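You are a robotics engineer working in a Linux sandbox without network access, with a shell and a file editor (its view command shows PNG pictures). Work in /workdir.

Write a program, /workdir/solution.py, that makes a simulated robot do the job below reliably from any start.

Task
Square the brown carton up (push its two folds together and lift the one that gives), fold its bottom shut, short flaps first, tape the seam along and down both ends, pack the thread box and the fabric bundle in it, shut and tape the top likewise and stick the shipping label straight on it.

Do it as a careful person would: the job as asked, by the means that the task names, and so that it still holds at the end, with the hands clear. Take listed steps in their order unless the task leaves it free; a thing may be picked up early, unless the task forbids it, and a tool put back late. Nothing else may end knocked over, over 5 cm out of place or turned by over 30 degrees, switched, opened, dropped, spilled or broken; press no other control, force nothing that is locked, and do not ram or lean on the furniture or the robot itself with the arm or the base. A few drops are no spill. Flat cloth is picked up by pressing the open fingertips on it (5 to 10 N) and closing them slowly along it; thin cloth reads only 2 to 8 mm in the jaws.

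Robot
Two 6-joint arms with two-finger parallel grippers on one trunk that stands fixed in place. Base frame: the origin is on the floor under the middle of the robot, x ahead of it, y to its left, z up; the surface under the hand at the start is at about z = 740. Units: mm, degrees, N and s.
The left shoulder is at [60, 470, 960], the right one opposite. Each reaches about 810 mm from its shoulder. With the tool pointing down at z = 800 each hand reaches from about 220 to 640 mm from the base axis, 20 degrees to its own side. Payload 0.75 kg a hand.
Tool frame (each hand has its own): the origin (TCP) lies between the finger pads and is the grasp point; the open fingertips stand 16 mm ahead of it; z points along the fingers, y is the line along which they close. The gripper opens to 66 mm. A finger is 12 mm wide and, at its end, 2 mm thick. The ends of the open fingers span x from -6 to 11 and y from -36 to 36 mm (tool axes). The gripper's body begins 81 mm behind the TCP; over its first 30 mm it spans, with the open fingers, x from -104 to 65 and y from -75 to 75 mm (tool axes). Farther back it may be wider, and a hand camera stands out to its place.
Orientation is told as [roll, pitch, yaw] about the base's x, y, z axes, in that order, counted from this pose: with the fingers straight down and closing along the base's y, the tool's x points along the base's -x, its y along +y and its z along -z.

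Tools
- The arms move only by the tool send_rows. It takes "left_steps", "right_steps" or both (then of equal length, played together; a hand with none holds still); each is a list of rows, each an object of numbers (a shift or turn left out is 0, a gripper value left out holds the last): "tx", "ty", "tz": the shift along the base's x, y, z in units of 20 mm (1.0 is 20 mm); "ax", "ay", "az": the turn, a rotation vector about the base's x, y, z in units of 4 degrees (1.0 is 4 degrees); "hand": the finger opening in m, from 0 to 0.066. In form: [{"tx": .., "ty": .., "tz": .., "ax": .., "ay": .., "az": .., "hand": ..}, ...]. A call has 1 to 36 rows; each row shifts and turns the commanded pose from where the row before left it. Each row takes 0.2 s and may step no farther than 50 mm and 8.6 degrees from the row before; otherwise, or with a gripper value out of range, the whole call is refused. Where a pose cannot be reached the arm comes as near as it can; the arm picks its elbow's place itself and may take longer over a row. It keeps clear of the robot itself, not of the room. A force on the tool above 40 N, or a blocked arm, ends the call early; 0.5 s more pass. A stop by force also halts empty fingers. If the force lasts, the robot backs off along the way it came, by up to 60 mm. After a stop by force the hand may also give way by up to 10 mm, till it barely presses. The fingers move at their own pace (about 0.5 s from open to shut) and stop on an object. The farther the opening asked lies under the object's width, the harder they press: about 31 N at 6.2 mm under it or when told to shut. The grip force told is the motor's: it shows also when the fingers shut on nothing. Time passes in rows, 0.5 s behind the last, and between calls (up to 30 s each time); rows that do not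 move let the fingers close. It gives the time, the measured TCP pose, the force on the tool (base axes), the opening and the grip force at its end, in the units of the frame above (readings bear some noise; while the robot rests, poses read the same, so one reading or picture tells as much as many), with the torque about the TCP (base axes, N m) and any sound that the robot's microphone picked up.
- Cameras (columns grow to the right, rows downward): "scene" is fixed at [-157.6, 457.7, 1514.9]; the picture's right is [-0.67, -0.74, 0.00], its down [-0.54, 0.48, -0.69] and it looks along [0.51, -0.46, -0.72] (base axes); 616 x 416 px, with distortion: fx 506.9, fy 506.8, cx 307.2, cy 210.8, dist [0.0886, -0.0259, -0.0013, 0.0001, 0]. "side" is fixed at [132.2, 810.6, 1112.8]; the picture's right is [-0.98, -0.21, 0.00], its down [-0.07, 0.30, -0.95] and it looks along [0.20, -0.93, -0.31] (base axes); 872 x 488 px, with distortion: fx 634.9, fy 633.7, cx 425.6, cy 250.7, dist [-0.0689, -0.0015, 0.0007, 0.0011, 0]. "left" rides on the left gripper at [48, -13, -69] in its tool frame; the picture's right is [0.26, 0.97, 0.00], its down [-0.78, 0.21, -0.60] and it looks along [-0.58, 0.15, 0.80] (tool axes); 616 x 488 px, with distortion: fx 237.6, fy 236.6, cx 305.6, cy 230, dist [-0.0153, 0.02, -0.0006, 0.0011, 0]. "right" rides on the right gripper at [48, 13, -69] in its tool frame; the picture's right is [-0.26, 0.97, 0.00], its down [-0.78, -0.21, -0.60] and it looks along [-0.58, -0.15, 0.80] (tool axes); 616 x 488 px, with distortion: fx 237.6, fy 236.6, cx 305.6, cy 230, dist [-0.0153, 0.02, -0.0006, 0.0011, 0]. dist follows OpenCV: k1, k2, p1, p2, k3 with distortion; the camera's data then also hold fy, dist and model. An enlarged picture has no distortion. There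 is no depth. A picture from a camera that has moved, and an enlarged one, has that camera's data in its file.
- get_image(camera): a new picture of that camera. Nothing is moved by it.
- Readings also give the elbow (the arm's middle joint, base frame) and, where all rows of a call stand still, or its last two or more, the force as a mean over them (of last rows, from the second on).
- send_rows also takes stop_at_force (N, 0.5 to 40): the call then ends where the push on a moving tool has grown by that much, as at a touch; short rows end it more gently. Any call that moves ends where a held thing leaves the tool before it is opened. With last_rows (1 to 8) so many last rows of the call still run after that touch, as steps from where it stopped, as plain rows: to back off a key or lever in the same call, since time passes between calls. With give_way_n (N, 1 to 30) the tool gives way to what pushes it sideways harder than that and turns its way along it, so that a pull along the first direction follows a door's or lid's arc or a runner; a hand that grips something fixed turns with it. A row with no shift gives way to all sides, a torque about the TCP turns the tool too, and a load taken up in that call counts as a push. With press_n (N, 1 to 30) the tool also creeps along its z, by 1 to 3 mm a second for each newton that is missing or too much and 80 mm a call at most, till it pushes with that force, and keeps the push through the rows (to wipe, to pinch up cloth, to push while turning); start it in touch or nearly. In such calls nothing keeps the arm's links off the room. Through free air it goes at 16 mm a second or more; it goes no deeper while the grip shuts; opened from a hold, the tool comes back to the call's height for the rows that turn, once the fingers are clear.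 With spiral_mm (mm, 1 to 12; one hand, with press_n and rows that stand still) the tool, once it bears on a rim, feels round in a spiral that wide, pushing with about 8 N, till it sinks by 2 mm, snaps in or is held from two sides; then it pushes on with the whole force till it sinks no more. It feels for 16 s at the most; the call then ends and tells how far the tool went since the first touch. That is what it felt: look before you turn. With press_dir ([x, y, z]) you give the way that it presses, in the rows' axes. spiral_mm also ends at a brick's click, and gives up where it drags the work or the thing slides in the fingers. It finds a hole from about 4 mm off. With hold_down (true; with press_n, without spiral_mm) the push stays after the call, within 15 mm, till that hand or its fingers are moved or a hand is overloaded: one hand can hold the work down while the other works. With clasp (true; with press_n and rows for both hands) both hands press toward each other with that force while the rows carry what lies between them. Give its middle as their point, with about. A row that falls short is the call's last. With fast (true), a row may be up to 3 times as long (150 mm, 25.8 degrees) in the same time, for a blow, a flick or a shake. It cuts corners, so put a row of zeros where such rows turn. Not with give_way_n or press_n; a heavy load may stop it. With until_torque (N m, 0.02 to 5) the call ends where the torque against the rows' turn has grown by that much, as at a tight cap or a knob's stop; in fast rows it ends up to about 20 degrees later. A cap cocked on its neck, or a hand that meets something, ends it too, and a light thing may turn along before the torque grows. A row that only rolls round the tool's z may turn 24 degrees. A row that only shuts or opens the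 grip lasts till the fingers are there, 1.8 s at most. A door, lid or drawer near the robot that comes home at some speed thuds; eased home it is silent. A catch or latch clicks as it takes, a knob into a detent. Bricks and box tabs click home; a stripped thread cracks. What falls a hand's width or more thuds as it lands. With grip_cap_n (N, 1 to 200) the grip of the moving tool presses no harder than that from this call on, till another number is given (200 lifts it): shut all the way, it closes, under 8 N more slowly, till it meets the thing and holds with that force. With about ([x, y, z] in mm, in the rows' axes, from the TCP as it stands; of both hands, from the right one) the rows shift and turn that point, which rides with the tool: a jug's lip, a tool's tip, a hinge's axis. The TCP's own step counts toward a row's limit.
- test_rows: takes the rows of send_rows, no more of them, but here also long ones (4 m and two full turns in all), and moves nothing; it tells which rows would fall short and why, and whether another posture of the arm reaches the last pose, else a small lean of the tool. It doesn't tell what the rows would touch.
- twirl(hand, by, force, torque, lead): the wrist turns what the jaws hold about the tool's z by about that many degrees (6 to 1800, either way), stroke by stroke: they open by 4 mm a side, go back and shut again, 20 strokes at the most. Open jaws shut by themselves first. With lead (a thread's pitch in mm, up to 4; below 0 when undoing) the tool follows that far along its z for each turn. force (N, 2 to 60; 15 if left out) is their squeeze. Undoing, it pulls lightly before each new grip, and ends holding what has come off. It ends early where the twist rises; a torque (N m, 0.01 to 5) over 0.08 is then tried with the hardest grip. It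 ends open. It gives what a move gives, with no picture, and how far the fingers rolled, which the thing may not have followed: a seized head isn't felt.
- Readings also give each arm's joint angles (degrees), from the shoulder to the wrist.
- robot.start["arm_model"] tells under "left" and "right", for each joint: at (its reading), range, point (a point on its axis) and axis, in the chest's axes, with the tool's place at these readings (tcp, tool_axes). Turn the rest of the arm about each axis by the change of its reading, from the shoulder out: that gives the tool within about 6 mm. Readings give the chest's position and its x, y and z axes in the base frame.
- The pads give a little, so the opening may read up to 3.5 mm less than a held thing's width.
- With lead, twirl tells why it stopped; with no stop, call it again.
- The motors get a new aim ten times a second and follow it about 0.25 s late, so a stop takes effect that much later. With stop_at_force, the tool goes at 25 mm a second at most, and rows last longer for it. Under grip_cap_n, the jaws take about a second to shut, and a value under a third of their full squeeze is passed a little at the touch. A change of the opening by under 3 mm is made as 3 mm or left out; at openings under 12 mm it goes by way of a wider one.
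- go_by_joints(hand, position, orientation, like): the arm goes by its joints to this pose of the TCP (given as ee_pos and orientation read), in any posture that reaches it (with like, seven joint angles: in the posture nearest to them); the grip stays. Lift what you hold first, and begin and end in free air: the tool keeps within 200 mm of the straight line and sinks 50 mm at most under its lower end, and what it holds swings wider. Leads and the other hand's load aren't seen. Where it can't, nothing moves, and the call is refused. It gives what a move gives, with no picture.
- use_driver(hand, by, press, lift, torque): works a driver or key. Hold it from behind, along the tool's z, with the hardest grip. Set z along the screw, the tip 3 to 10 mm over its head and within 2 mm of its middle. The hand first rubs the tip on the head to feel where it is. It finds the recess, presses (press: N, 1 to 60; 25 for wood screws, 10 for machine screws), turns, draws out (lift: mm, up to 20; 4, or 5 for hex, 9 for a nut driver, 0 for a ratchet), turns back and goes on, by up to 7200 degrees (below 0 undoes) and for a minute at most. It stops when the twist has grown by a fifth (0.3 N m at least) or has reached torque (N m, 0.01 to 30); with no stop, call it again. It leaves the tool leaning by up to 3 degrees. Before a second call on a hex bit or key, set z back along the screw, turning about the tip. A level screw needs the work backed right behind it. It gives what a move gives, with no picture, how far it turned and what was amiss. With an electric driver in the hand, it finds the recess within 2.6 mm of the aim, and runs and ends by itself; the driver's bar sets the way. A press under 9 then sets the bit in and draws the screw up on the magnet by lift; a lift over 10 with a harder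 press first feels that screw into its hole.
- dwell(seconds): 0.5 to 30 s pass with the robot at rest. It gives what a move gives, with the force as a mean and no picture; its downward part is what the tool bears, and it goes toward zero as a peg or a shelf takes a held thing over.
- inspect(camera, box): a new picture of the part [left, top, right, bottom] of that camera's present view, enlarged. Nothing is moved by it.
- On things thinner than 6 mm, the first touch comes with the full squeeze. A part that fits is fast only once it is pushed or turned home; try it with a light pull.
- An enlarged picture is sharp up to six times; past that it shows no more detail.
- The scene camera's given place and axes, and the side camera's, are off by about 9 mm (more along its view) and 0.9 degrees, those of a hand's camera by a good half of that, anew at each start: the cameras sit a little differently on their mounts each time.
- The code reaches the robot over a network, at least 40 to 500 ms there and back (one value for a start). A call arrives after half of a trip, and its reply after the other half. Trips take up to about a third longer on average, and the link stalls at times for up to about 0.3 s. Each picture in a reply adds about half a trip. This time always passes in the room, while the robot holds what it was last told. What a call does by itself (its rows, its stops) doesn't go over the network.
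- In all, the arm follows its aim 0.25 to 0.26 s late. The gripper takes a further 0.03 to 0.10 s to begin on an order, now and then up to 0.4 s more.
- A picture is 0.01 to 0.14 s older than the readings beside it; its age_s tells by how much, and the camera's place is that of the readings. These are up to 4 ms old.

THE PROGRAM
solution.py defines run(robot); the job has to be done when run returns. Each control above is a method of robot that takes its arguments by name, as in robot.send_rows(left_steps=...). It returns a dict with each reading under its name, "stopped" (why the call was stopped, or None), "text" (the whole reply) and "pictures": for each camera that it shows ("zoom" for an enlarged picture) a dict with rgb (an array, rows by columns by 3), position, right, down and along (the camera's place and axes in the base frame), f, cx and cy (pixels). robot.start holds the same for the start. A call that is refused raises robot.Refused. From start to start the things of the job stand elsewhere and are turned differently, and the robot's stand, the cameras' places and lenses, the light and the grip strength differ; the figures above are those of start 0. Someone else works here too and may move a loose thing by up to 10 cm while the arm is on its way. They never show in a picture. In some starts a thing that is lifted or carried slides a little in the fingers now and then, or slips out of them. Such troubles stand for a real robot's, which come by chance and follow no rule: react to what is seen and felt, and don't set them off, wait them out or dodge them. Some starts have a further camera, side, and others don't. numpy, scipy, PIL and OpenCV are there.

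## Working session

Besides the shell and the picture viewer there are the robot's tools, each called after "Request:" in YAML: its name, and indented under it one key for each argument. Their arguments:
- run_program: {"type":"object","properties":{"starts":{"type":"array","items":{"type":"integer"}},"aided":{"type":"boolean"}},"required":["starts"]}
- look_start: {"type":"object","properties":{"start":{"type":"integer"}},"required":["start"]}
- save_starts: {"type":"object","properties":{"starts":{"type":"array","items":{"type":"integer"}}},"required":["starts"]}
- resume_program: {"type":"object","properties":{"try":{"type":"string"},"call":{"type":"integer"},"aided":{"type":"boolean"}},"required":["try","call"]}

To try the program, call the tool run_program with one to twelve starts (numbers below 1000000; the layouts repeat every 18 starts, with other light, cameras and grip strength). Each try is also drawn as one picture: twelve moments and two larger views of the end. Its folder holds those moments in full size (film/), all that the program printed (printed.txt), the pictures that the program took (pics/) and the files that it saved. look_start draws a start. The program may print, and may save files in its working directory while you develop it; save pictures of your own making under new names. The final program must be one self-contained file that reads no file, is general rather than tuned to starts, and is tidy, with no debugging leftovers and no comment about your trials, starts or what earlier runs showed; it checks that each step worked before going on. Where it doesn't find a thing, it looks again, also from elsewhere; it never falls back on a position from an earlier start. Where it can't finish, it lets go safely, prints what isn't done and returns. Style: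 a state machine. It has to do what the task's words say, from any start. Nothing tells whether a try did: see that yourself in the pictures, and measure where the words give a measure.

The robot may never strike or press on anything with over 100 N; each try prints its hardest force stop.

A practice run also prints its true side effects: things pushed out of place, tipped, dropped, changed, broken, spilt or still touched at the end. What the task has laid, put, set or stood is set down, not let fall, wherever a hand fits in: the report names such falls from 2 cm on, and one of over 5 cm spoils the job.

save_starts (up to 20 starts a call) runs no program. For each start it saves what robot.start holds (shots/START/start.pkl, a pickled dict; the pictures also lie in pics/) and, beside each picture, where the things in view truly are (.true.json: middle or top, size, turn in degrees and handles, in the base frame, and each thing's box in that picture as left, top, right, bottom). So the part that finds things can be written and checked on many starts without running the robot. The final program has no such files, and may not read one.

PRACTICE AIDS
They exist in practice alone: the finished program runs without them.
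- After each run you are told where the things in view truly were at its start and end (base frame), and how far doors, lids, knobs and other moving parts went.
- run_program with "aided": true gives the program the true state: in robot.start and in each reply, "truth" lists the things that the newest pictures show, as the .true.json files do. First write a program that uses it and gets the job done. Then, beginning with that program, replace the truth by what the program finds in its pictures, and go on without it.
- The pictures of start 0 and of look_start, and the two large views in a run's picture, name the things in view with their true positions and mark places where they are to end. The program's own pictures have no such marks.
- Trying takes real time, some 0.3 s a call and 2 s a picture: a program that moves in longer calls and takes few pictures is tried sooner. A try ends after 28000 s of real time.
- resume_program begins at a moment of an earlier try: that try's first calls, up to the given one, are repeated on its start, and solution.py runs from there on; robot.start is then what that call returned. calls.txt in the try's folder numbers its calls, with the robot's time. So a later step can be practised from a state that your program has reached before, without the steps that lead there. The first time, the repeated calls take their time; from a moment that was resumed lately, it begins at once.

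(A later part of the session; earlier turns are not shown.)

View /tmp/a.png

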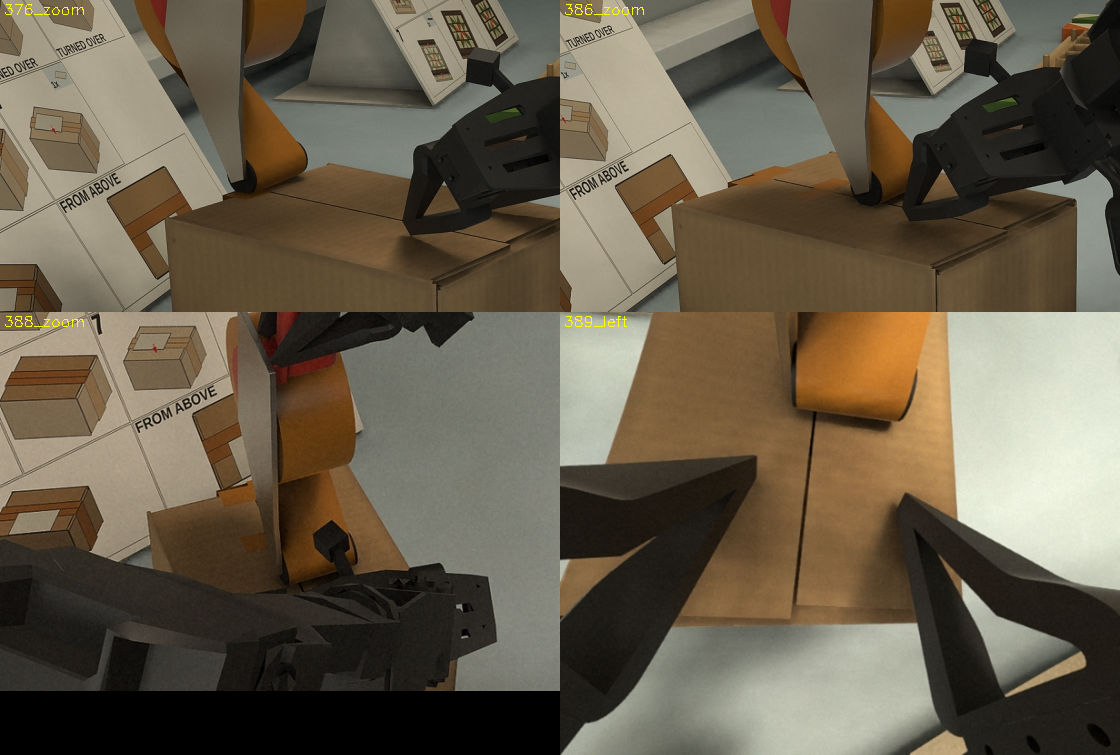

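```bash
cd /workdir; ls; ls src dev; wc -l src/*.py
```

```text
dev
pics
runs
shots
solution.py
src
start0
tl.py
dev:
__pycache__
aims.pkl
aims2.pkl
ex.py
fit0.py
fit1.py
fr.py
gx.py
hand.py
kin.py
last.sh
mont.py
obst.py
te.py
xl.py

src:
a_geometry.py
b_arms.py
c_things.py
g_shut.py
h_tape.py
i_pack.py
j_label.py
  133 src/a_geometry.py
  271 src/b_arms.py
   21 src/c_things.py
  121 src/g_shut.py
  132 src/h_tape.py
  112 src/i_pack.py
   41 src/j_label.py
  831 total
```

```bash
cd /workdir; cat src/a_geometry.py src/b_arms.py
```

```text
from itertools import product

import cv2
import numpy as np
from scipy.spatial.transform import Rotation

# ---------------------------------------------------------------- geometry

EX, EY, EZ = np.eye(3)
DOWN = np.diag([-1.0, 1.0, -1.0])  # tool axes with the fingers straight down
TABLE = 740.0
HANDS = ("left", "right")
SIDE = {"left": 1.0, "right": -1.0}


def vec(*v):
    return np.array(v, float)


def unit(v):
    return np.asarray(v, float) / np.linalg.norm(v)


def sin(degrees):
    return np.sin(np.radians(degrees))


def cos(degrees):
    return np.cos(np.radians(degrees))


def wrap(degrees, period=360.0):
    return (degrees + period / 2) % period - period / 2


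def turn(v):
    """Rotation matrix of a rotation vector in degrees."""
    angle = np.linalg.norm(v)
    if angle < 1e-12:
        return np.eye(3)
    x, y, z = np.asarray(v, float) / angle
    k = np.array([[0, -z, y], [z, 0, -x], [-y, x, 0]])
    return np.eye(3) + sin(angle) * k + (1 - cos(angle)) * k @ k


def turn_of(matrix):
    """Rotation vector, in degrees, of a rotation matrix."""
    return np.degrees(Rotation.from_matrix(matrix).as_rotvec())


def rx(a):
    return turn((a, 0, 0))


def ry(a):
    return turn((0, a, 0))


def rz(a):
    return turn((0, 0, a))


def axes(z, x=None, y=None):
    """Axes with the given z, and x or y as near to the given one as can be."""
    z = unit(z)
    if x is None:
        x = np.cross(y, z)
    x = unit(x - z * (z @ x))
    return np.column_stack([x, np.cross(z, x), z])


def heading(v):
    return float(np.degrees(np.arctan2(v[1], v[0])))


class Pose:
    """A place p and axes R; `a @ b` is pose b, given in a, seen from outside a.

    A hand's pose may also hold the push that it is to give there: a force and its moment about p.
    """

    def __init__(self, p=(0, 0, 0), R=None, push=(0, 0, 0, 0, 0, 0)):
        self.p = np.array(p, float)
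        self.R = np.eye(3) if R is None else np.array(R, float)
        self.push = np.array(push, float)

    def __matmul__(self, other):
        return Pose(self.p + self.R @ other.p, self.R @ other.R)

    def __call__(self, points):
        return self.p + np.asarray(points, float) @ self.R.T

    def inv(self):
        return Pose(-self.R.T @ self.p, self.R.T)

    def shifted(self, v):
        return Pose(self.p + v, self.R, self.push)

    def pushing(self, force, point=None):
        lever = np.zeros(3) if point is None else point - self.p
        return Pose(self.p, self.R, np.r_[force, np.cross(lever, force)])

    def turned(self, v, about=None):
        about = self.p if about is None else about
        return Pose(about + turn(v) @ (self.p - about), turn(v) @ self.R)

    def toward(self, other, share):
        spin = turn(share * turn_of(other.R @ self.R.T))
        return Pose(self.p + share * (other.p - self.p), spin @ self.R, self.push + share * (other.push - self.push))

    def gap(self, other):
        """Distance and angle to another pose."""
        return np.linalg.norm(other.p - self.p), np.linalg.norm(turn_of(other.R @ self.R.T))

    @property
    def yaw(self):
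        return heading(self.R[:, 0])


def flat_pose(x, y, yaw, z=TABLE):
    return Pose((x, y, z), rz(yaw))


def block(low, high):
    """The eight corners of a box."""
    return np.array([(x, y, z) for x in (low[0], high[0]) for y in (low[1], high[1])
                     for z in (low[2], high[2])], float)


def drum(x, y, radius, bottom, top, sides=20):
    """Corners of a prism that stands for an upright cylinder."""
    a = np.arange(sides) * 360.0 / sides
    return np.array([(x + radius * cos(b), y + radius * sin(b), z) for b in a for z in (bottom, top)])
# ---------------------------------------------------------------- arms

TIP = 16.0        # fingertips ahead of the TCP
WIDE = 66.0       # widest opening
FOREARM, WRIST = 300.0, 199.7
UPPER_ARM = vec(60, 0, 300)
LINK_TO_TOOL = np.array([[0, 0, 1.0], [0, 1, 0], [-1, 0, 0]])
STIFFNESS = vec(145, 210, 430, 55, 60, 22)  # N m per radian
JOINT_RANGE = np.array([[-175, 175], [-104, 70], [2, 178], [-175, 175], [-105, 126], [-175, 175.0]])

HAND_OUTLINE = np.vstack([block(*part) for part in (
    ((-28, -75, -106), (25, 75, -84)), ((-25, -28, -210), (25, 28, -150)), ((-104, -22, -128), (-62, 22, -81)),
    ((44, -22, -84), (65, 22, -64)), ((-14, -60, -45), (18, 60, -45)), ((-5, -36, 0), (5, 36, TIP)))])
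CLUTTER = TABLE + 80  # all that lies about is lower than this


class Trouble(Exception):
    """A step did not come out as it should."""


def shoulder(hand):
    return vec(60, 470 * SIDE[hand], 960)


def links(hand, q):
    """Axes of the upper arm, the forearm and the hand at the joint angles q."""
    s = -SIDE[hand]
    upper = rz(s * q[0]) @ ry(q[1])
    fore = upper @ ry(q[2] - 90)
    return upper, fore, fore @ rx(s * q[3]) @ ry(q[4]) @ rx(s * q[5])


def forward(hand, q):
    """Tool pose at the joint angles q."""
    upper, fore, link = links(hand, q)
    p = shoulder(hand) + upper @ UPPER_ARM + fore[:, 0] * FOREARM + link[:, 0] * WRIST
    return Pose(p, link @ LINK_TO_TOOL)


def inverse(hand, pose):
    """Joint angles for a tool pose (elbow up, wrist bent forward), or None out of reach."""
    s = -SIDE[hand]
    link = pose.R @ LINK_TO_TOOL.T
    wrist = pose.p - WRIST * link[:, 0] - shoulder(hand)
    out, span, upper = np.hypot(*wrist[:2]), np.linalg.norm(wrist), np.linalg.norm(UPPER_ARM)
    bend = (upper ** 2 + span ** 2 - FOREARM ** 2) / (2 * upper * span)
    if abs(bend) > 1:
        return None
    rise = np.degrees(np.arctan2(wrist[2], out) + np.arccos(bend))
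    lean = 90 - rise - np.degrees(np.arctan2(UPPER_ARM[0], UPPER_ARM[2]))
    pitch = -heading((out - upper * cos(rise), wrist[2] - upper * sin(rise)))
    m = (rz(heading(wrist)) @ ry(pitch)).T @ link
    return vec(s * heading(wrist), lean, pitch - lean + 90, s * heading((-m[2, 0], m[1, 0])),
               np.degrees(np.arccos(np.clip(m[0, 0], -1, 1))), s * heading((m[0, 2], m[0, 1])))


def ease(hand, pose):
    """Degrees to spare at the tightest joint, a stretched arm and a straight wrist included."""
    q = inverse(hand, pose)
    if q is None:
        return -90.0
    return float(min((q - JOINT_RANGE[:, 0]).min(), (JOINT_RANGE[:, 1] - q).min(), q[4] - 8, q[2] - 18))


def slack(hand, q, trend):
    """By how much the soft joints must be told beyond q: their sag, and their friction along the trend."""
    upper, fore, link = links(hand, np.r_[0, q[1:]])
    load = (upper @ UPPER_ARM)[0] / 300 + 0.55 * fore[0, 0] + 0.15 * link[0, 0]
    sag = vec(0, -1.32 * load, -0.3 * fore[0, 0], 0, 0, 0)
    return sag + 0.9 * trend * vec(0.17, 0.42 + 0.67 * abs(load), 0.42, 0.24, 0.28, 0.17)


def strain(hand, q, push):
    """By how much the joints must be told beyond q for the tool to give a push."""
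    s = -SIDE[hand]
    upper, fore, link = links(hand, q)
    from_wrist = WRIST * link[:, 0]
    from_elbow = from_wrist + FOREARM * fore[:, 0]
    levers = [from_elbow + upper @ UPPER_ARM] * 2 + [from_elbow] + [from_wrist] * 3
    hinges = [s * EZ, upper[:, 1], upper[:, 1], s * fore[:, 0], (fore @ rx(s * q[3]))[:, 1], s * link[:, 0]]
    torques = np.sum(hinges * (np.cross(levers, push[:3]) + push[3:]), axis=1) / 1000
    return np.degrees(torques / STIFFNESS)


def tool(point, R, at=(0, 0, TIP)):
    """The tool pose with axes R that has its own point `at` (the fingertips' middle) at `point`."""
    return Pose(np.asarray(point, float) - R @ np.asarray(at, float), R)


def leaning(toward, angle, camera):
    """Tool axes, fingers down, with the wrist leaning toward one side and the camera on another."""
    return axes(-unit(toward) * sin(angle) - EZ * cos(angle), x=camera)


def line(start, goal, count):
    return [start.toward(goal, (i + 1) / count) for i in range(count)]


def rows_for(start, goal, step=25.0, spin=6.0):
    distance, angle = start.gap(goal)
    return int(np.ceil(max(distance / step, angle / spin, np.linalg.norm((goal.push - start.push)[:3]) / 2.5)))


def sweep(hand, start, goal):
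    """The poses from start to goal with the joints turning evenly; None if either is out of reach."""
    a, b = inverse(hand, start), inverse(hand, goal)
    if a is None or b is None:
        return None
    probe = [forward(hand, a + (b - a) * i / 12) for i in range(13)]
    gaps = np.array([p.gap(q) for p, q in zip(probe, probe[1:])]).max(0) * 12
    count = 1 + int(max(gaps[0] / 38, gaps[1] / 7.5))
    return [forward(hand, a + (b - a) * (i + 1) / count) for i in range(count)]


class Drive:
    """Turns the poses wanted of one hand into the poses that it has to be told."""

    def __init__(self, hand, pose):
        self.hand = hand
        self.weight, self.weight_at = 0.0, np.zeros(3)
        self.restart(pose)

    def restart(self, pose):
        self.told, self.bias, self.give = pose, Pose(), Pose()
        self.q, self.trend = inverse(self.hand, pose), np.zeros(6)

    def follow(self, pose):
        q = inverse(self.hand, pose)
        if q is not None:
            change = wrap(q - (q if self.q is None else self.q))
            moved = np.abs(change) > 0.2
            self.trend = np.where(moved, np.sign(change), self.trend)
            self.q = q - np.where(moved, 0, change)
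            push = pose.push + pose.pushing(self.weight * EZ, pose(self.weight_at)).push
            told = q + slack(self.hand, q, self.trend) + strain(self.hand, q, push)
            self.give = pose.inv() @ forward(self.hand, told)
        led = pose @ self.give
        return Pose(led.p + self.bias.p, led.R @ self.bias.R)

    def learn(self, pose):
        """The hand, free of touch, has come to this pose for what it was told."""
        self.q, self.bias = None, Pose()
        plain = self.follow(pose)
        self.bias = Pose(self.told.p - plain.p, plain.R.T @ self.told.R)


class Arms:
    """Moves both arms; keeps the newest readings (at) and the poses last wanted (aim)."""

    def __init__(self, robot):
        self.robot = robot
        self.at, self.force, self.opening, self.joints = {}, {}, {}, {}
        self.sounds = []
        self.obstacle = Pose(), np.zeros(3)  # the carton: its place on the table, and how far it reaches from there
        self.read(robot.start)
        self.aim = dict(self.at)
        self.drives = {h: Drive(h, self.at[h]) for h in HANDS}
        for h, drive in self.drives.items():
            drive.told = drive.follow(self.at[h])

    def read(self, reply):
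        self.reply = reply
        self.sounds += str(reply.get("heard") or "").replace(",", " ").split()
        for hand in HANDS:
            angles = Rotation.from_euler("xyz", reply[hand + "_orientation"], degrees=True)
            self.at[hand] = Pose(reply[hand + "_ee_pos"], angles.as_matrix() @ DOWN)
            self.force[hand] = vec(*reply[hand + "_ft_force"])
            self.opening[hand] = reply[hand + "_grip_width"]
            self.joints[hand] = np.delete(reply[hand + "_joint angles"], 2)

    def tip(self, hand):
        return self.at[hand]((0, 0, TIP))

    def lead(self, hand):
        """How far the wanted place lies from the one that is read."""
        return self.aim[hand].p - self.at[hand].p

    def carry(self, hand, weight, at=(0, 0, 0)):
        """From now on the hand bears this weight at this point of its own."""
        self.drives[hand].weight, self.drives[hand].weight_at = weight, np.asarray(at, float)

    def play(self, paths, grips=None, **options):
        """Runs a row or more for each pose of the paths. Returns whether all rows ran."""
        grips = grips or {}
        rows = {h: [] for h in paths}
        longest = max(map(len, paths.values()))
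        for poses in zip(*(path + path[-1:] * (longest - len(path)) for path in paths.values())):
            legs = {h: (self.drives[h].told, self.drives[h].follow(p)) for h, p in zip(paths, poses)}
            parts = 1 + int(max(max(d / 49, a / 8.4) for d, a in (a.gap(b) for a, b in legs.values())))
            for h, (before, after) in legs.items():
                step = np.r_[(after.p - before.p) / 20, turn_of(after.R @ before.R.T) / 4] / parts
                row = dict(zip(("tx", "ty", "tz", "ax", "ay", "az"), step.tolist()))
                if h in grips:
                    row["hand"] = float(np.clip(grips[h], 0, WIDE)) / 1000
                rows[h] += [row] * parts
                self.drives[h].told = after
        self.aim.update({h: path[-1] for h, path in paths.items()})
        for first in range(0, len(next(iter(rows.values()))), 36):
            self.read(self.robot.send_rows(**{h + "_steps": r[first:first + 36] for h, r in rows.items()}, **options))
            if self.reply["stopped"] or any("out of reach" in key for key in self.reply):
                self.aim = dict(self.at)
                for h in HANDS:
                    self.drives[h].restart(self.at[h])
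                if "left the tool" in (self.reply["stopped"] or ""):
                    raise Trouble("a thing slipped out of the fingers")
                return False
        return True

    def move(self, goals, step=25.0, spin=6.0, rows=1, grips=None, **options):
        """Takes the hands together, on straight lines, through their poses (one or a list each)."""
        goals = {h: g if isinstance(g, list) else [g] for h, g in goals.items()}
        paths = {h: [self.aim[h]] for h in goals}
        for leg in zip(*goals.values()):
            count = max(rows, *(rows_for(paths[h][-1], goal, step, spin) for h, goal in zip(goals, leg)))
            for h, goal in zip(goals, leg):
                paths[h] += line(paths[h][-1], goal, count)
        return self.play({h: p[1:] for h, p in paths.items()}, grips, **options)

    def shift(self, shifts, **options):
        return self.move({h: self.aim[h].shifted(v) for h, v in shifts.items()}, **options)

    def grip(self, grips, rows=4, **options):
        return self.move({h: self.aim[h] for h in grips}, rows=rows, grips=grips, **options)

    def swing(self, goals, grips=None):
        """Takes the hands through free air with their joints turning evenly."""
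        paths = {h: sweep(h, self.aim[h], goal) for h, goal in goals.items()}
        return self.play(paths, grips) if all(paths.values()) else self.move(goals, grips=grips)

    def clearance(self, poses):
        """How near a hand comes, at these poses, to the carton or to what lies about."""
        points = np.vstack([pose(HAND_OUTLINE) for pose in poses])
        place, reach = self.obstacle
        outside = np.maximum(np.abs(place.inv()(points)) - reach, 0)
        return min(np.linalg.norm(outside, axis=1).min(), points[:, 2].min() - CLUTTER)

    def route(self, hand, goal, margin):
        """A way to the goal: straight up, across and straight down, no higher than it has to be."""
        start, best = Pose(self.aim[hand].p, self.aim[hand].R), None
        for up, down in sorted(product(range(0, 201, 40), repeat=2), key=sum):
            high, over = start.shifted(up * EZ), goal.shifted(down * EZ)
            across = sweep(hand, high, over)
            if across and min(ease(hand, high) if up else 1, ease(hand, over) if down else 1) > 0:
                room = self.clearance([high] + across)
                if best is None or room > best[0] + 2:
                    best = room, line(start, high, up // 20) + across + [over] + line(over, goal, down // 20)
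                if room > margin:
                    break
        if best is None:
            raise Trouble("the %s hand cannot get there" % hand)
        return best[1]

    def travel(self, goals, grips=None, margin=20.0):
        """Takes the hands to free places, clear of the carton, and settles them there."""
        for _ in range(3):
            if self.play({h: self.route(h, goal, margin) for h, goal in goals.items()}, grips):
                return self.settle(goals)
            self.shift({h: 25 * EZ for h in goals})
            self.settle(goals)
        raise Trouble("the way is blocked")

    def settle(self, hands, within=3.0):
        """In free air: learns what is left of the joints' give and corrects for it."""
        goals = {h: self.aim[h] for h in hands}
        for _ in range(2):
            off = {h: g for h, g in goals.items() if max(g.gap(self.at[h]) * vec(1, 2.5)) > within}
            for h in off:
                self.drives[h].learn(self.at[h])
                self.aim[h] = self.at[h]
            if not off or not self.move(off, rows=2, step=12):
                return
```

```bash
cd /workdir; cat src/c_things.py src/g_shut.py src/h_tape.py
```

```text
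# ---------------------------------------------------------------- the things of the job

CARD = 3.5                      # thickness of the carton's board
HALF = vec(105, 75)             # half the inner length and width
HEIGHT = 101.0                  # of the walls
FLAP = 76.0
# A standing carton's frame has its origin level with the upper hinges, x along the seam and away from the robot.
# Each upper flap: its turn about z, the hinge's distance and height, half its length.
FLAPS = {"left": (0, 75, 0, 102), "right": (180, 75, 0, 102), "far": (-90, 105, -4, 72), "near": (90, 105, -4, 72)}


def flap(name, angle):
    """A flap's frame: x along its hinge, y out through it, z to its edge. It is upright at 0 and shut at 90."""
    spin, out, height, _ = FLAPS[name]
    return Pose(R=rz(spin)) @ Pose((0, out, height), rx(angle))


# The tape gun's frame has its origin in its middle, x along the handle to the nose and z up as it lies.
ROLLER = vec(141.5, -50.5, 0)
ROLLER_RADIUS = 12.0
NOSE_DOWN = np.array([[0, 1.0, 0], [0, 0, -1], [-1, 0, 0]])  # its axes, upright over the seam, in the carton's frame
# ---------------------------------------------------------------- shutting an end

def work_place(height):
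    """Where the standing carton is in easy reach of both hands and of the tape gun."""
    return flat_pose(410, -40, -25, height)


def long_flap_pinch(hand, angle):
    """A hand's hold on the upper edge of the long flap on its side."""
    x, tilt = {"left": (-35, 35), "right": (20, 0)}[hand]
    upright = Pose((x, SIDE[hand] * (HALF[1] + CARD / 2), 57), axes((sin(tilt), 0, -cos(tilt)), x=-EX))
    return flap(hand, angle) @ flap(hand, 0).inv() @ upright


def place_carton(job):
    """Carries the open carton to the work place by its long flaps and bends them out of the way."""
    arms = job.arms
    box, angles = job.eyes.carton()
    splay = {"left": -10, "right": -14}
    holds = {h: long_flap_pinch(h, min(splay[h], angles[h])) for h in HANDS}
    astride = {h: box @ Pose(long_flap_pinch(h, angles[h]).p, holds[h].R) for h in HANDS}
    above = {h: p.shifted(60 * EZ) for h, p in astride.items()}
    arms.travel(above, grips=dict.fromkeys(HANDS, WIDE))
    job.note("above")
    job.must(arms.move({h: [astride[h], box @ holds[h]] for h in HANDS}, step=10), "met something at the long flaps")
    arms.grip(dict.fromkeys(HANDS, 0), rows=5)
    job.note("pinched")
    job.must(min(arms.opening.values()) > 1, "missed a long flap")
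    goal = work_place(box.p[2])
    way = [box.toward(goal, s).shifted(12 * EZ) for s in np.linspace(0, 1, 8)] + [goal.shifted(-3 * EZ)]
    job.must(arms.move({h: [p @ holds[h] for p in way] for h in HANDS}, step=14, spin=4), "could not carry the carton")
    job.note("carried")

    def bent(share):
        return {h: goal.shifted(-5 * EZ) @ long_flap_pinch(h, splay[h] + share * out) for h, out in (("left", -40), ("right", -56))}

    job.must(arms.move({h: [bent(s)[h] for s in np.linspace(0, 1, 11)] for h in HANDS}), "could not bend the flaps out")
    job.robot.dwell(seconds=1.5)
    job.note("bent")
    arms.move({h: [bent(s)[h] for s in (0.8, 0.6, 0.4, 0.3)] for h in HANDS})
    arms.grip(dict.fromkeys(HANDS, 50))
    arms.shift({h: -50 * arms.at[h].R[:, 2] + 20 * EZ for h in HANDS})
    return pack if job.end == "top" else fold_short_flaps


def short_flap_push(hand, angle):
    """Shut fingers on the outer face of a short flap: the left hand's on the near one, the right's on the far."""
    name, across, lean, roll = {"left": ("near", 5, (0.32, 0.09), 30), "right": ("far", 30, (-0.1, 0.53), -115)}[hand]
    spot = flap(name, angle)((0, CARD, 60)) + across * EY
    return tool(spot, axes((*lean, -1), x=rz(roll) @ EX), (2, 0, TIP))


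def fold_short_flaps(job):
    """Bends both short flaps well past level, so that they stay nearly shut by themselves."""
    arms = job.arms
    box, angles = job.eyes.carton()
    first = {"left": angles["near"] - 25, "right": angles["far"] - 25}
    deepest = 138 if job.end == "bottom" else 124
    outside = {h: box @ short_flap_push(h, first[h]) for h in HANDS}
    arms.travel({h: p.shifted(box.R @ (0, 40 * SIDE[h], 50)) for h, p in outside.items()}, grips=dict.fromkeys(HANDS, 0))
    job.note("above")
    job.must(arms.move(outside, step=14), "met something beside the short flaps")
    arms.move({h: [box @ short_flap_push(h, a) for a in np.linspace(first[h], deepest, 16)] for h in HANDS}, step=11)
    job.robot.dwell(seconds=3)
    job.note("deep")
    arms.move({h: [box @ short_flap_push(h, a) for a in (120, 100, 80, 60)] for h in HANDS}, step=14)
    arms.shift({h: -80 * arms.aim[h].R[:, 2] for h in HANDS})
    return fold_long_flaps


def fold_long_flaps(job):
    """The right hand holds the short flaps down until the left flap covers them; then the right flap follows."""
    arms = job.arms
    box, angles = job.eyes.carton()
    job.must(min(angles["near"], angles["far"]) > 55, "the short flaps did not stay down")
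    tilt, covered = (80, 75) if job.end == "bottom" else (61, 63)

    def between(height):
        return box @ tool((0, 13, height), leaning(-EY, 22, -EY))

    def edge(angle, back=0.0):
        return box @ flap("left", angle) @ Pose((-88 - back, CARD / 2, 52), axes((sin(tilt), 0, -cos(tilt)), x=EZ))

    def push(angle):
        return box @ tool(flap("right", angle)((-45, CARD, 52)), leaning(-EY, 22, -EY))

    def astride(angle):
        spot = flap("left", angle)((-55, CARD, 60 - angle / 8))
        return box @ tool(spot, leaning(-EX, 50, EX), (-4, -WIDE / 2, TIP))

    first = angles["left"]
    arms.travel({"right": between(105).shifted(box.R @ (0, -25, 0)), "left": edge(first, 70).shifted(70 * EZ)},
                grips=dict.fromkeys(HANDS, WIDE))
    job.must(arms.move({"right": between(40), "left": edge(first, 50)}, step=15), "met something over the flaps")
    arms.settle(HANDS)
    job.note("above")
    job.must(arms.move({"right": between(-24), "left": edge(first)}, step=7), "could not press the short flaps down")
    arms.grip({"left": 0})
    job.note("down")
    job.must(arms.opening["left"] > 1, "missed the left flap")
    job.must(arms.move({"left": [edge(a).shifted(-5 * EZ) for a in np.linspace(first, 55, 12)]}, step=6), "the left flap jams")
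    job.note("B55")
    arms.move({"right": [between(20).shifted(box.R @ (0, -20, 0)), between(115).shifted(box.R @ (0, -45, 0))]})
    beside = push(angles["right"]).shifted(box.R @ (0, -25, 0))
    arms.move({"left": [edge(a).shifted(-6 * EZ) for a in (60, covered)], "right": [beside.shifted(75 * EZ), beside.shifted(60 * EZ)]},
              step=15, grips={"right": 0})
    job.note("B75")
    job.must(arms.move({"right": beside}, step=15), "met something beside the right flap")
    way = [push(a).shifted(-2 * EZ) for a in np.linspace(angles["right"], 85, 12)] + [push(90).pushing(-8 * EZ)]
    job.must(arms.move({"right": way}, step=10), "the right flap jams")
    job.note("A90")
    arms.grip({"left": 20})
    arms.move({"left": edge(covered, 55).shifted(10 * EZ)}, step=10)
    job.note("left out")
    arms.move({"left": [astride(15).shifted(box.R @ (-80, 0, 30)), astride(15).shifted(25 * EZ)]}, step=15, grips={"left": WIDE})
    arms.settle(["left"])
    way = [astride(a) for a in range(15, 91, 15)] + [astride(90).pushing(-17 * EZ)]
    job.must(arms.move({"left": way}, step=8), "the left flap jams")
    arms.move({"right": push(90).shifted(box.R @ (0, -40, 70))})
    job.note("held")
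    return take_gun
# ---------------------------------------------------------------- taping

def gun_hold(pitch, tcp=(-48, -17, -6)):
    """The tool in the gun's frame: on the handle, with the camera toward the nose."""
    return Pose(tcp, ry(-pitch) @ DOWN @ rz(180))


HANGING = gun_hold(48, (-54, -18, -13))  # once the gun has tipped in the fingers until its handle meets the hand


def rollable(hand, pose, limit=171.0):
    """The pose, rolled just enough about the fingers for the wrist to reach it."""
    roll = inverse(hand, pose)[5]
    return pose @ Pose(R=rz(-SIDE[hand] * (np.clip(roll, -limit, limit) - roll)))


def rolling(box, x, z, tilt, y=0.0, push=(0, 0)):
    """The hand's pose with the roller's middle x along the seam and z over the top, pushing along and up."""
    roller = box @ Pose((x, y, z + CARD), ry(tilt) @ NOSE_DOWN)
    return (roller @ Pose(-ROLLER) @ HANGING).pushing(box.R @ (push[0], 0, push[1]), roller.p)


def gun_aloft(job):
    """Two poses high over the gun's place: as it was picked up, and turned for the seam."""
    high = rollable("right", job.gun_home @ gun_hold(5)).shifted(230 * EZ)
    return high, Pose(high.p + 40 * EZ, axes(-EZ, y=rolling(work_place(0), 0, 0, 0).R[:, 1]))


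def take_gun(job):
    """Picks the tape gun up; in a light grip it tips, nose down, until its handle rests against the hand."""
    arms = job.arms
    lying = job.eyes.gun_lying()
    job.gun_home = job.gun_home or lying
    grip = rollable("right", lying @ gun_hold(5))
    arms.shift({"right": (0, -60, 40)})
    arms.swing({"right": grip.shifted(170 * EZ)}, grips={"right": 56})
    arms.move({"right": grip.shifted(50 * EZ)})
    arms.settle(["right"])
    job.must(arms.move({"right": grip}, step=9), "met something at the tape gun")
    arms.grip({"right": 0}, rows=7, grip_cap_n=12)
    job.note("gripped")
    job.must(arms.opening["right"] > 15, "missed the tape gun")
    arms.carry("right", 4.0, HANGING.inv()((20, 0, 0)))
    arms.shift({"right": 230 * EZ}, step=14)
    arms.grip({"right": 0}, grip_cap_n=200)
    job.note("up")
    return tape_seam


def tape_seam(job):
    """Rolls one strip up the far end, along the seam and down the near end, and cuts it off."""
    arms = job.arms
    box, _ = job.eyes.carton()
    end = HALF[0] + CARD + ROLLER_RADIUS
    flat = ROLLER_RADIUS
    holding = arms.aim["left"]

    def roll(*stations, step=5, counter=None):
        goals = {"right": [rolling(box, x, z, tilt, push=push) for x, z, tilt, *push in stations]}
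        if counter is not None:
            goals["left"] = [holding.pushing(holding.push[:3] + box.R @ (counter, 0, 0))] * len(stations)
        job.must(arms.move(goals, step=step, spin=3), "the tape gun was stopped on the carton")

    arms.swing({"right": gun_aloft(job)[1]})
    arms.swing({"right": rolling(box, end + 20, -10, -11, -150)})
    job.must(arms.move({"right": rolling(box, end + 18, -34, -11)}, step=15), "met something behind the carton")
    arms.settle(["right"])
    job.note("ready")
    arms.sounds.clear()
    for force in (8, 10, 12):
        roll((end, -33, -11, -force, 0), counter=0.6 * force)
        if "rip" in arms.sounds:
            break
    job.note("on far")
    job.must("rip" in arms.sounds, "the tape did not stick to the far end")
    roll((end, -6, -15, -force - 1, 0), step=4)
    job.note("far top")
    roll((end, -2, -15, 0, 0), (end - 1, 10, -15, 0, 0), (100, 15, -15, 0, 0), (98, flat, -15, 0, -9), counter=0)
    roll((10, flat, -15, -2, -9), step=10)
    job.note("mid")

    side = box @ tool((0, 56, CARD), leaning(EY, 50, EY))
    arms.move({"left": Pose(holding.p + box.R @ (-30, 20, 50), holding.R)}, step=12)
    arms.swing({"left": Pose(box((-80, 130, 80)), holding.toward(side, 0.5).R)})
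    arms.swing({"left": side.shifted(box.R @ (0, 25, 45))})
    arms.move({"left": side.shifted(20 * EZ)})
    arms.settle(["left"])
    holding = side.pushing(-17 * EZ)
    job.must(arms.move({"left": holding}, step=8), "could not hold the carton")
    job.note("side")

    roll((-90, flat, -40, -2, -9), step=8)
    roll((-106, flat, -48, -2, -7), (2 - end, 8, -50, 0, -5), (-end, -6, -53, 0, -2), step=3)
    roll((-end, -6, -55, 10.5, -1), counter=-5)
    job.note("edge")
    roll((-end, -44, -55, 10.5, -2), step=4)
    job.note("wall")
    arms.sounds.clear()
    for station in ((-end, -44, -40, 7, 0), (-end - 3, -62, -30, 0, 0), (-end - 25, -75, -10, 0, 0)):
        if "snap" not in arms.sounds:
            roll(station)
    job.note("cut")
    job.must("snap" in arms.sounds, "the tape is not cut")
    arms.move({"right": [rolling(box, -end - 35, -55, -35), rolling(box, -end - 25, 40, -25, -60)]}, step=15)
    arms.move({"right": rolling(box, -60, 50, -10, -190), "left": side.shifted(box.R @ (0, 50, 70))})
    return return_gun


def return_gun(job):
    """Sets the gun's nose down where it lay and lowers its handle round that point."""
    arms = job.arms
    high, turned = gun_aloft(job)
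    nose = job.gun_home((ROLLER[0] + ROLLER_RADIUS, 0, 0)) * (1, 1, 0) + (TABLE + 3) * EZ
    level = rollable("right", job.gun_home @ gun_hold(5, (-56, -18, -8)))

    def lowered(dip):
        return Pose(level.turned(job.gun_home.R @ (0, dip, 0), nose).p, level.R)

    arms.swing({"right": turned})
    arms.swing({"right": high})
    arms.move({"right": lowered(43).shifted(25 * EZ)})
    arms.settle(["right"])
    job.note("over")
    arms.move({"right": lowered(43)}, step=8, grips={"right": 0}, grip_cap_n=12)
    arms.carry("right", 1.5)
    job.must(arms.move({"right": [lowered(a) for a in range(40, -1, -4)]}, step=10), "could not lay the tape gun down")
    job.note("down")
    arms.carry("right", 0)
    arms.grip({"right": 50}, grip_cap_n=200)
    arms.shift({"right": -70 * level.R[:, 2] + 60 * EZ}, step=20)
    job.note("laid")
    return turn_over if job.end == "bottom" else take_label
```

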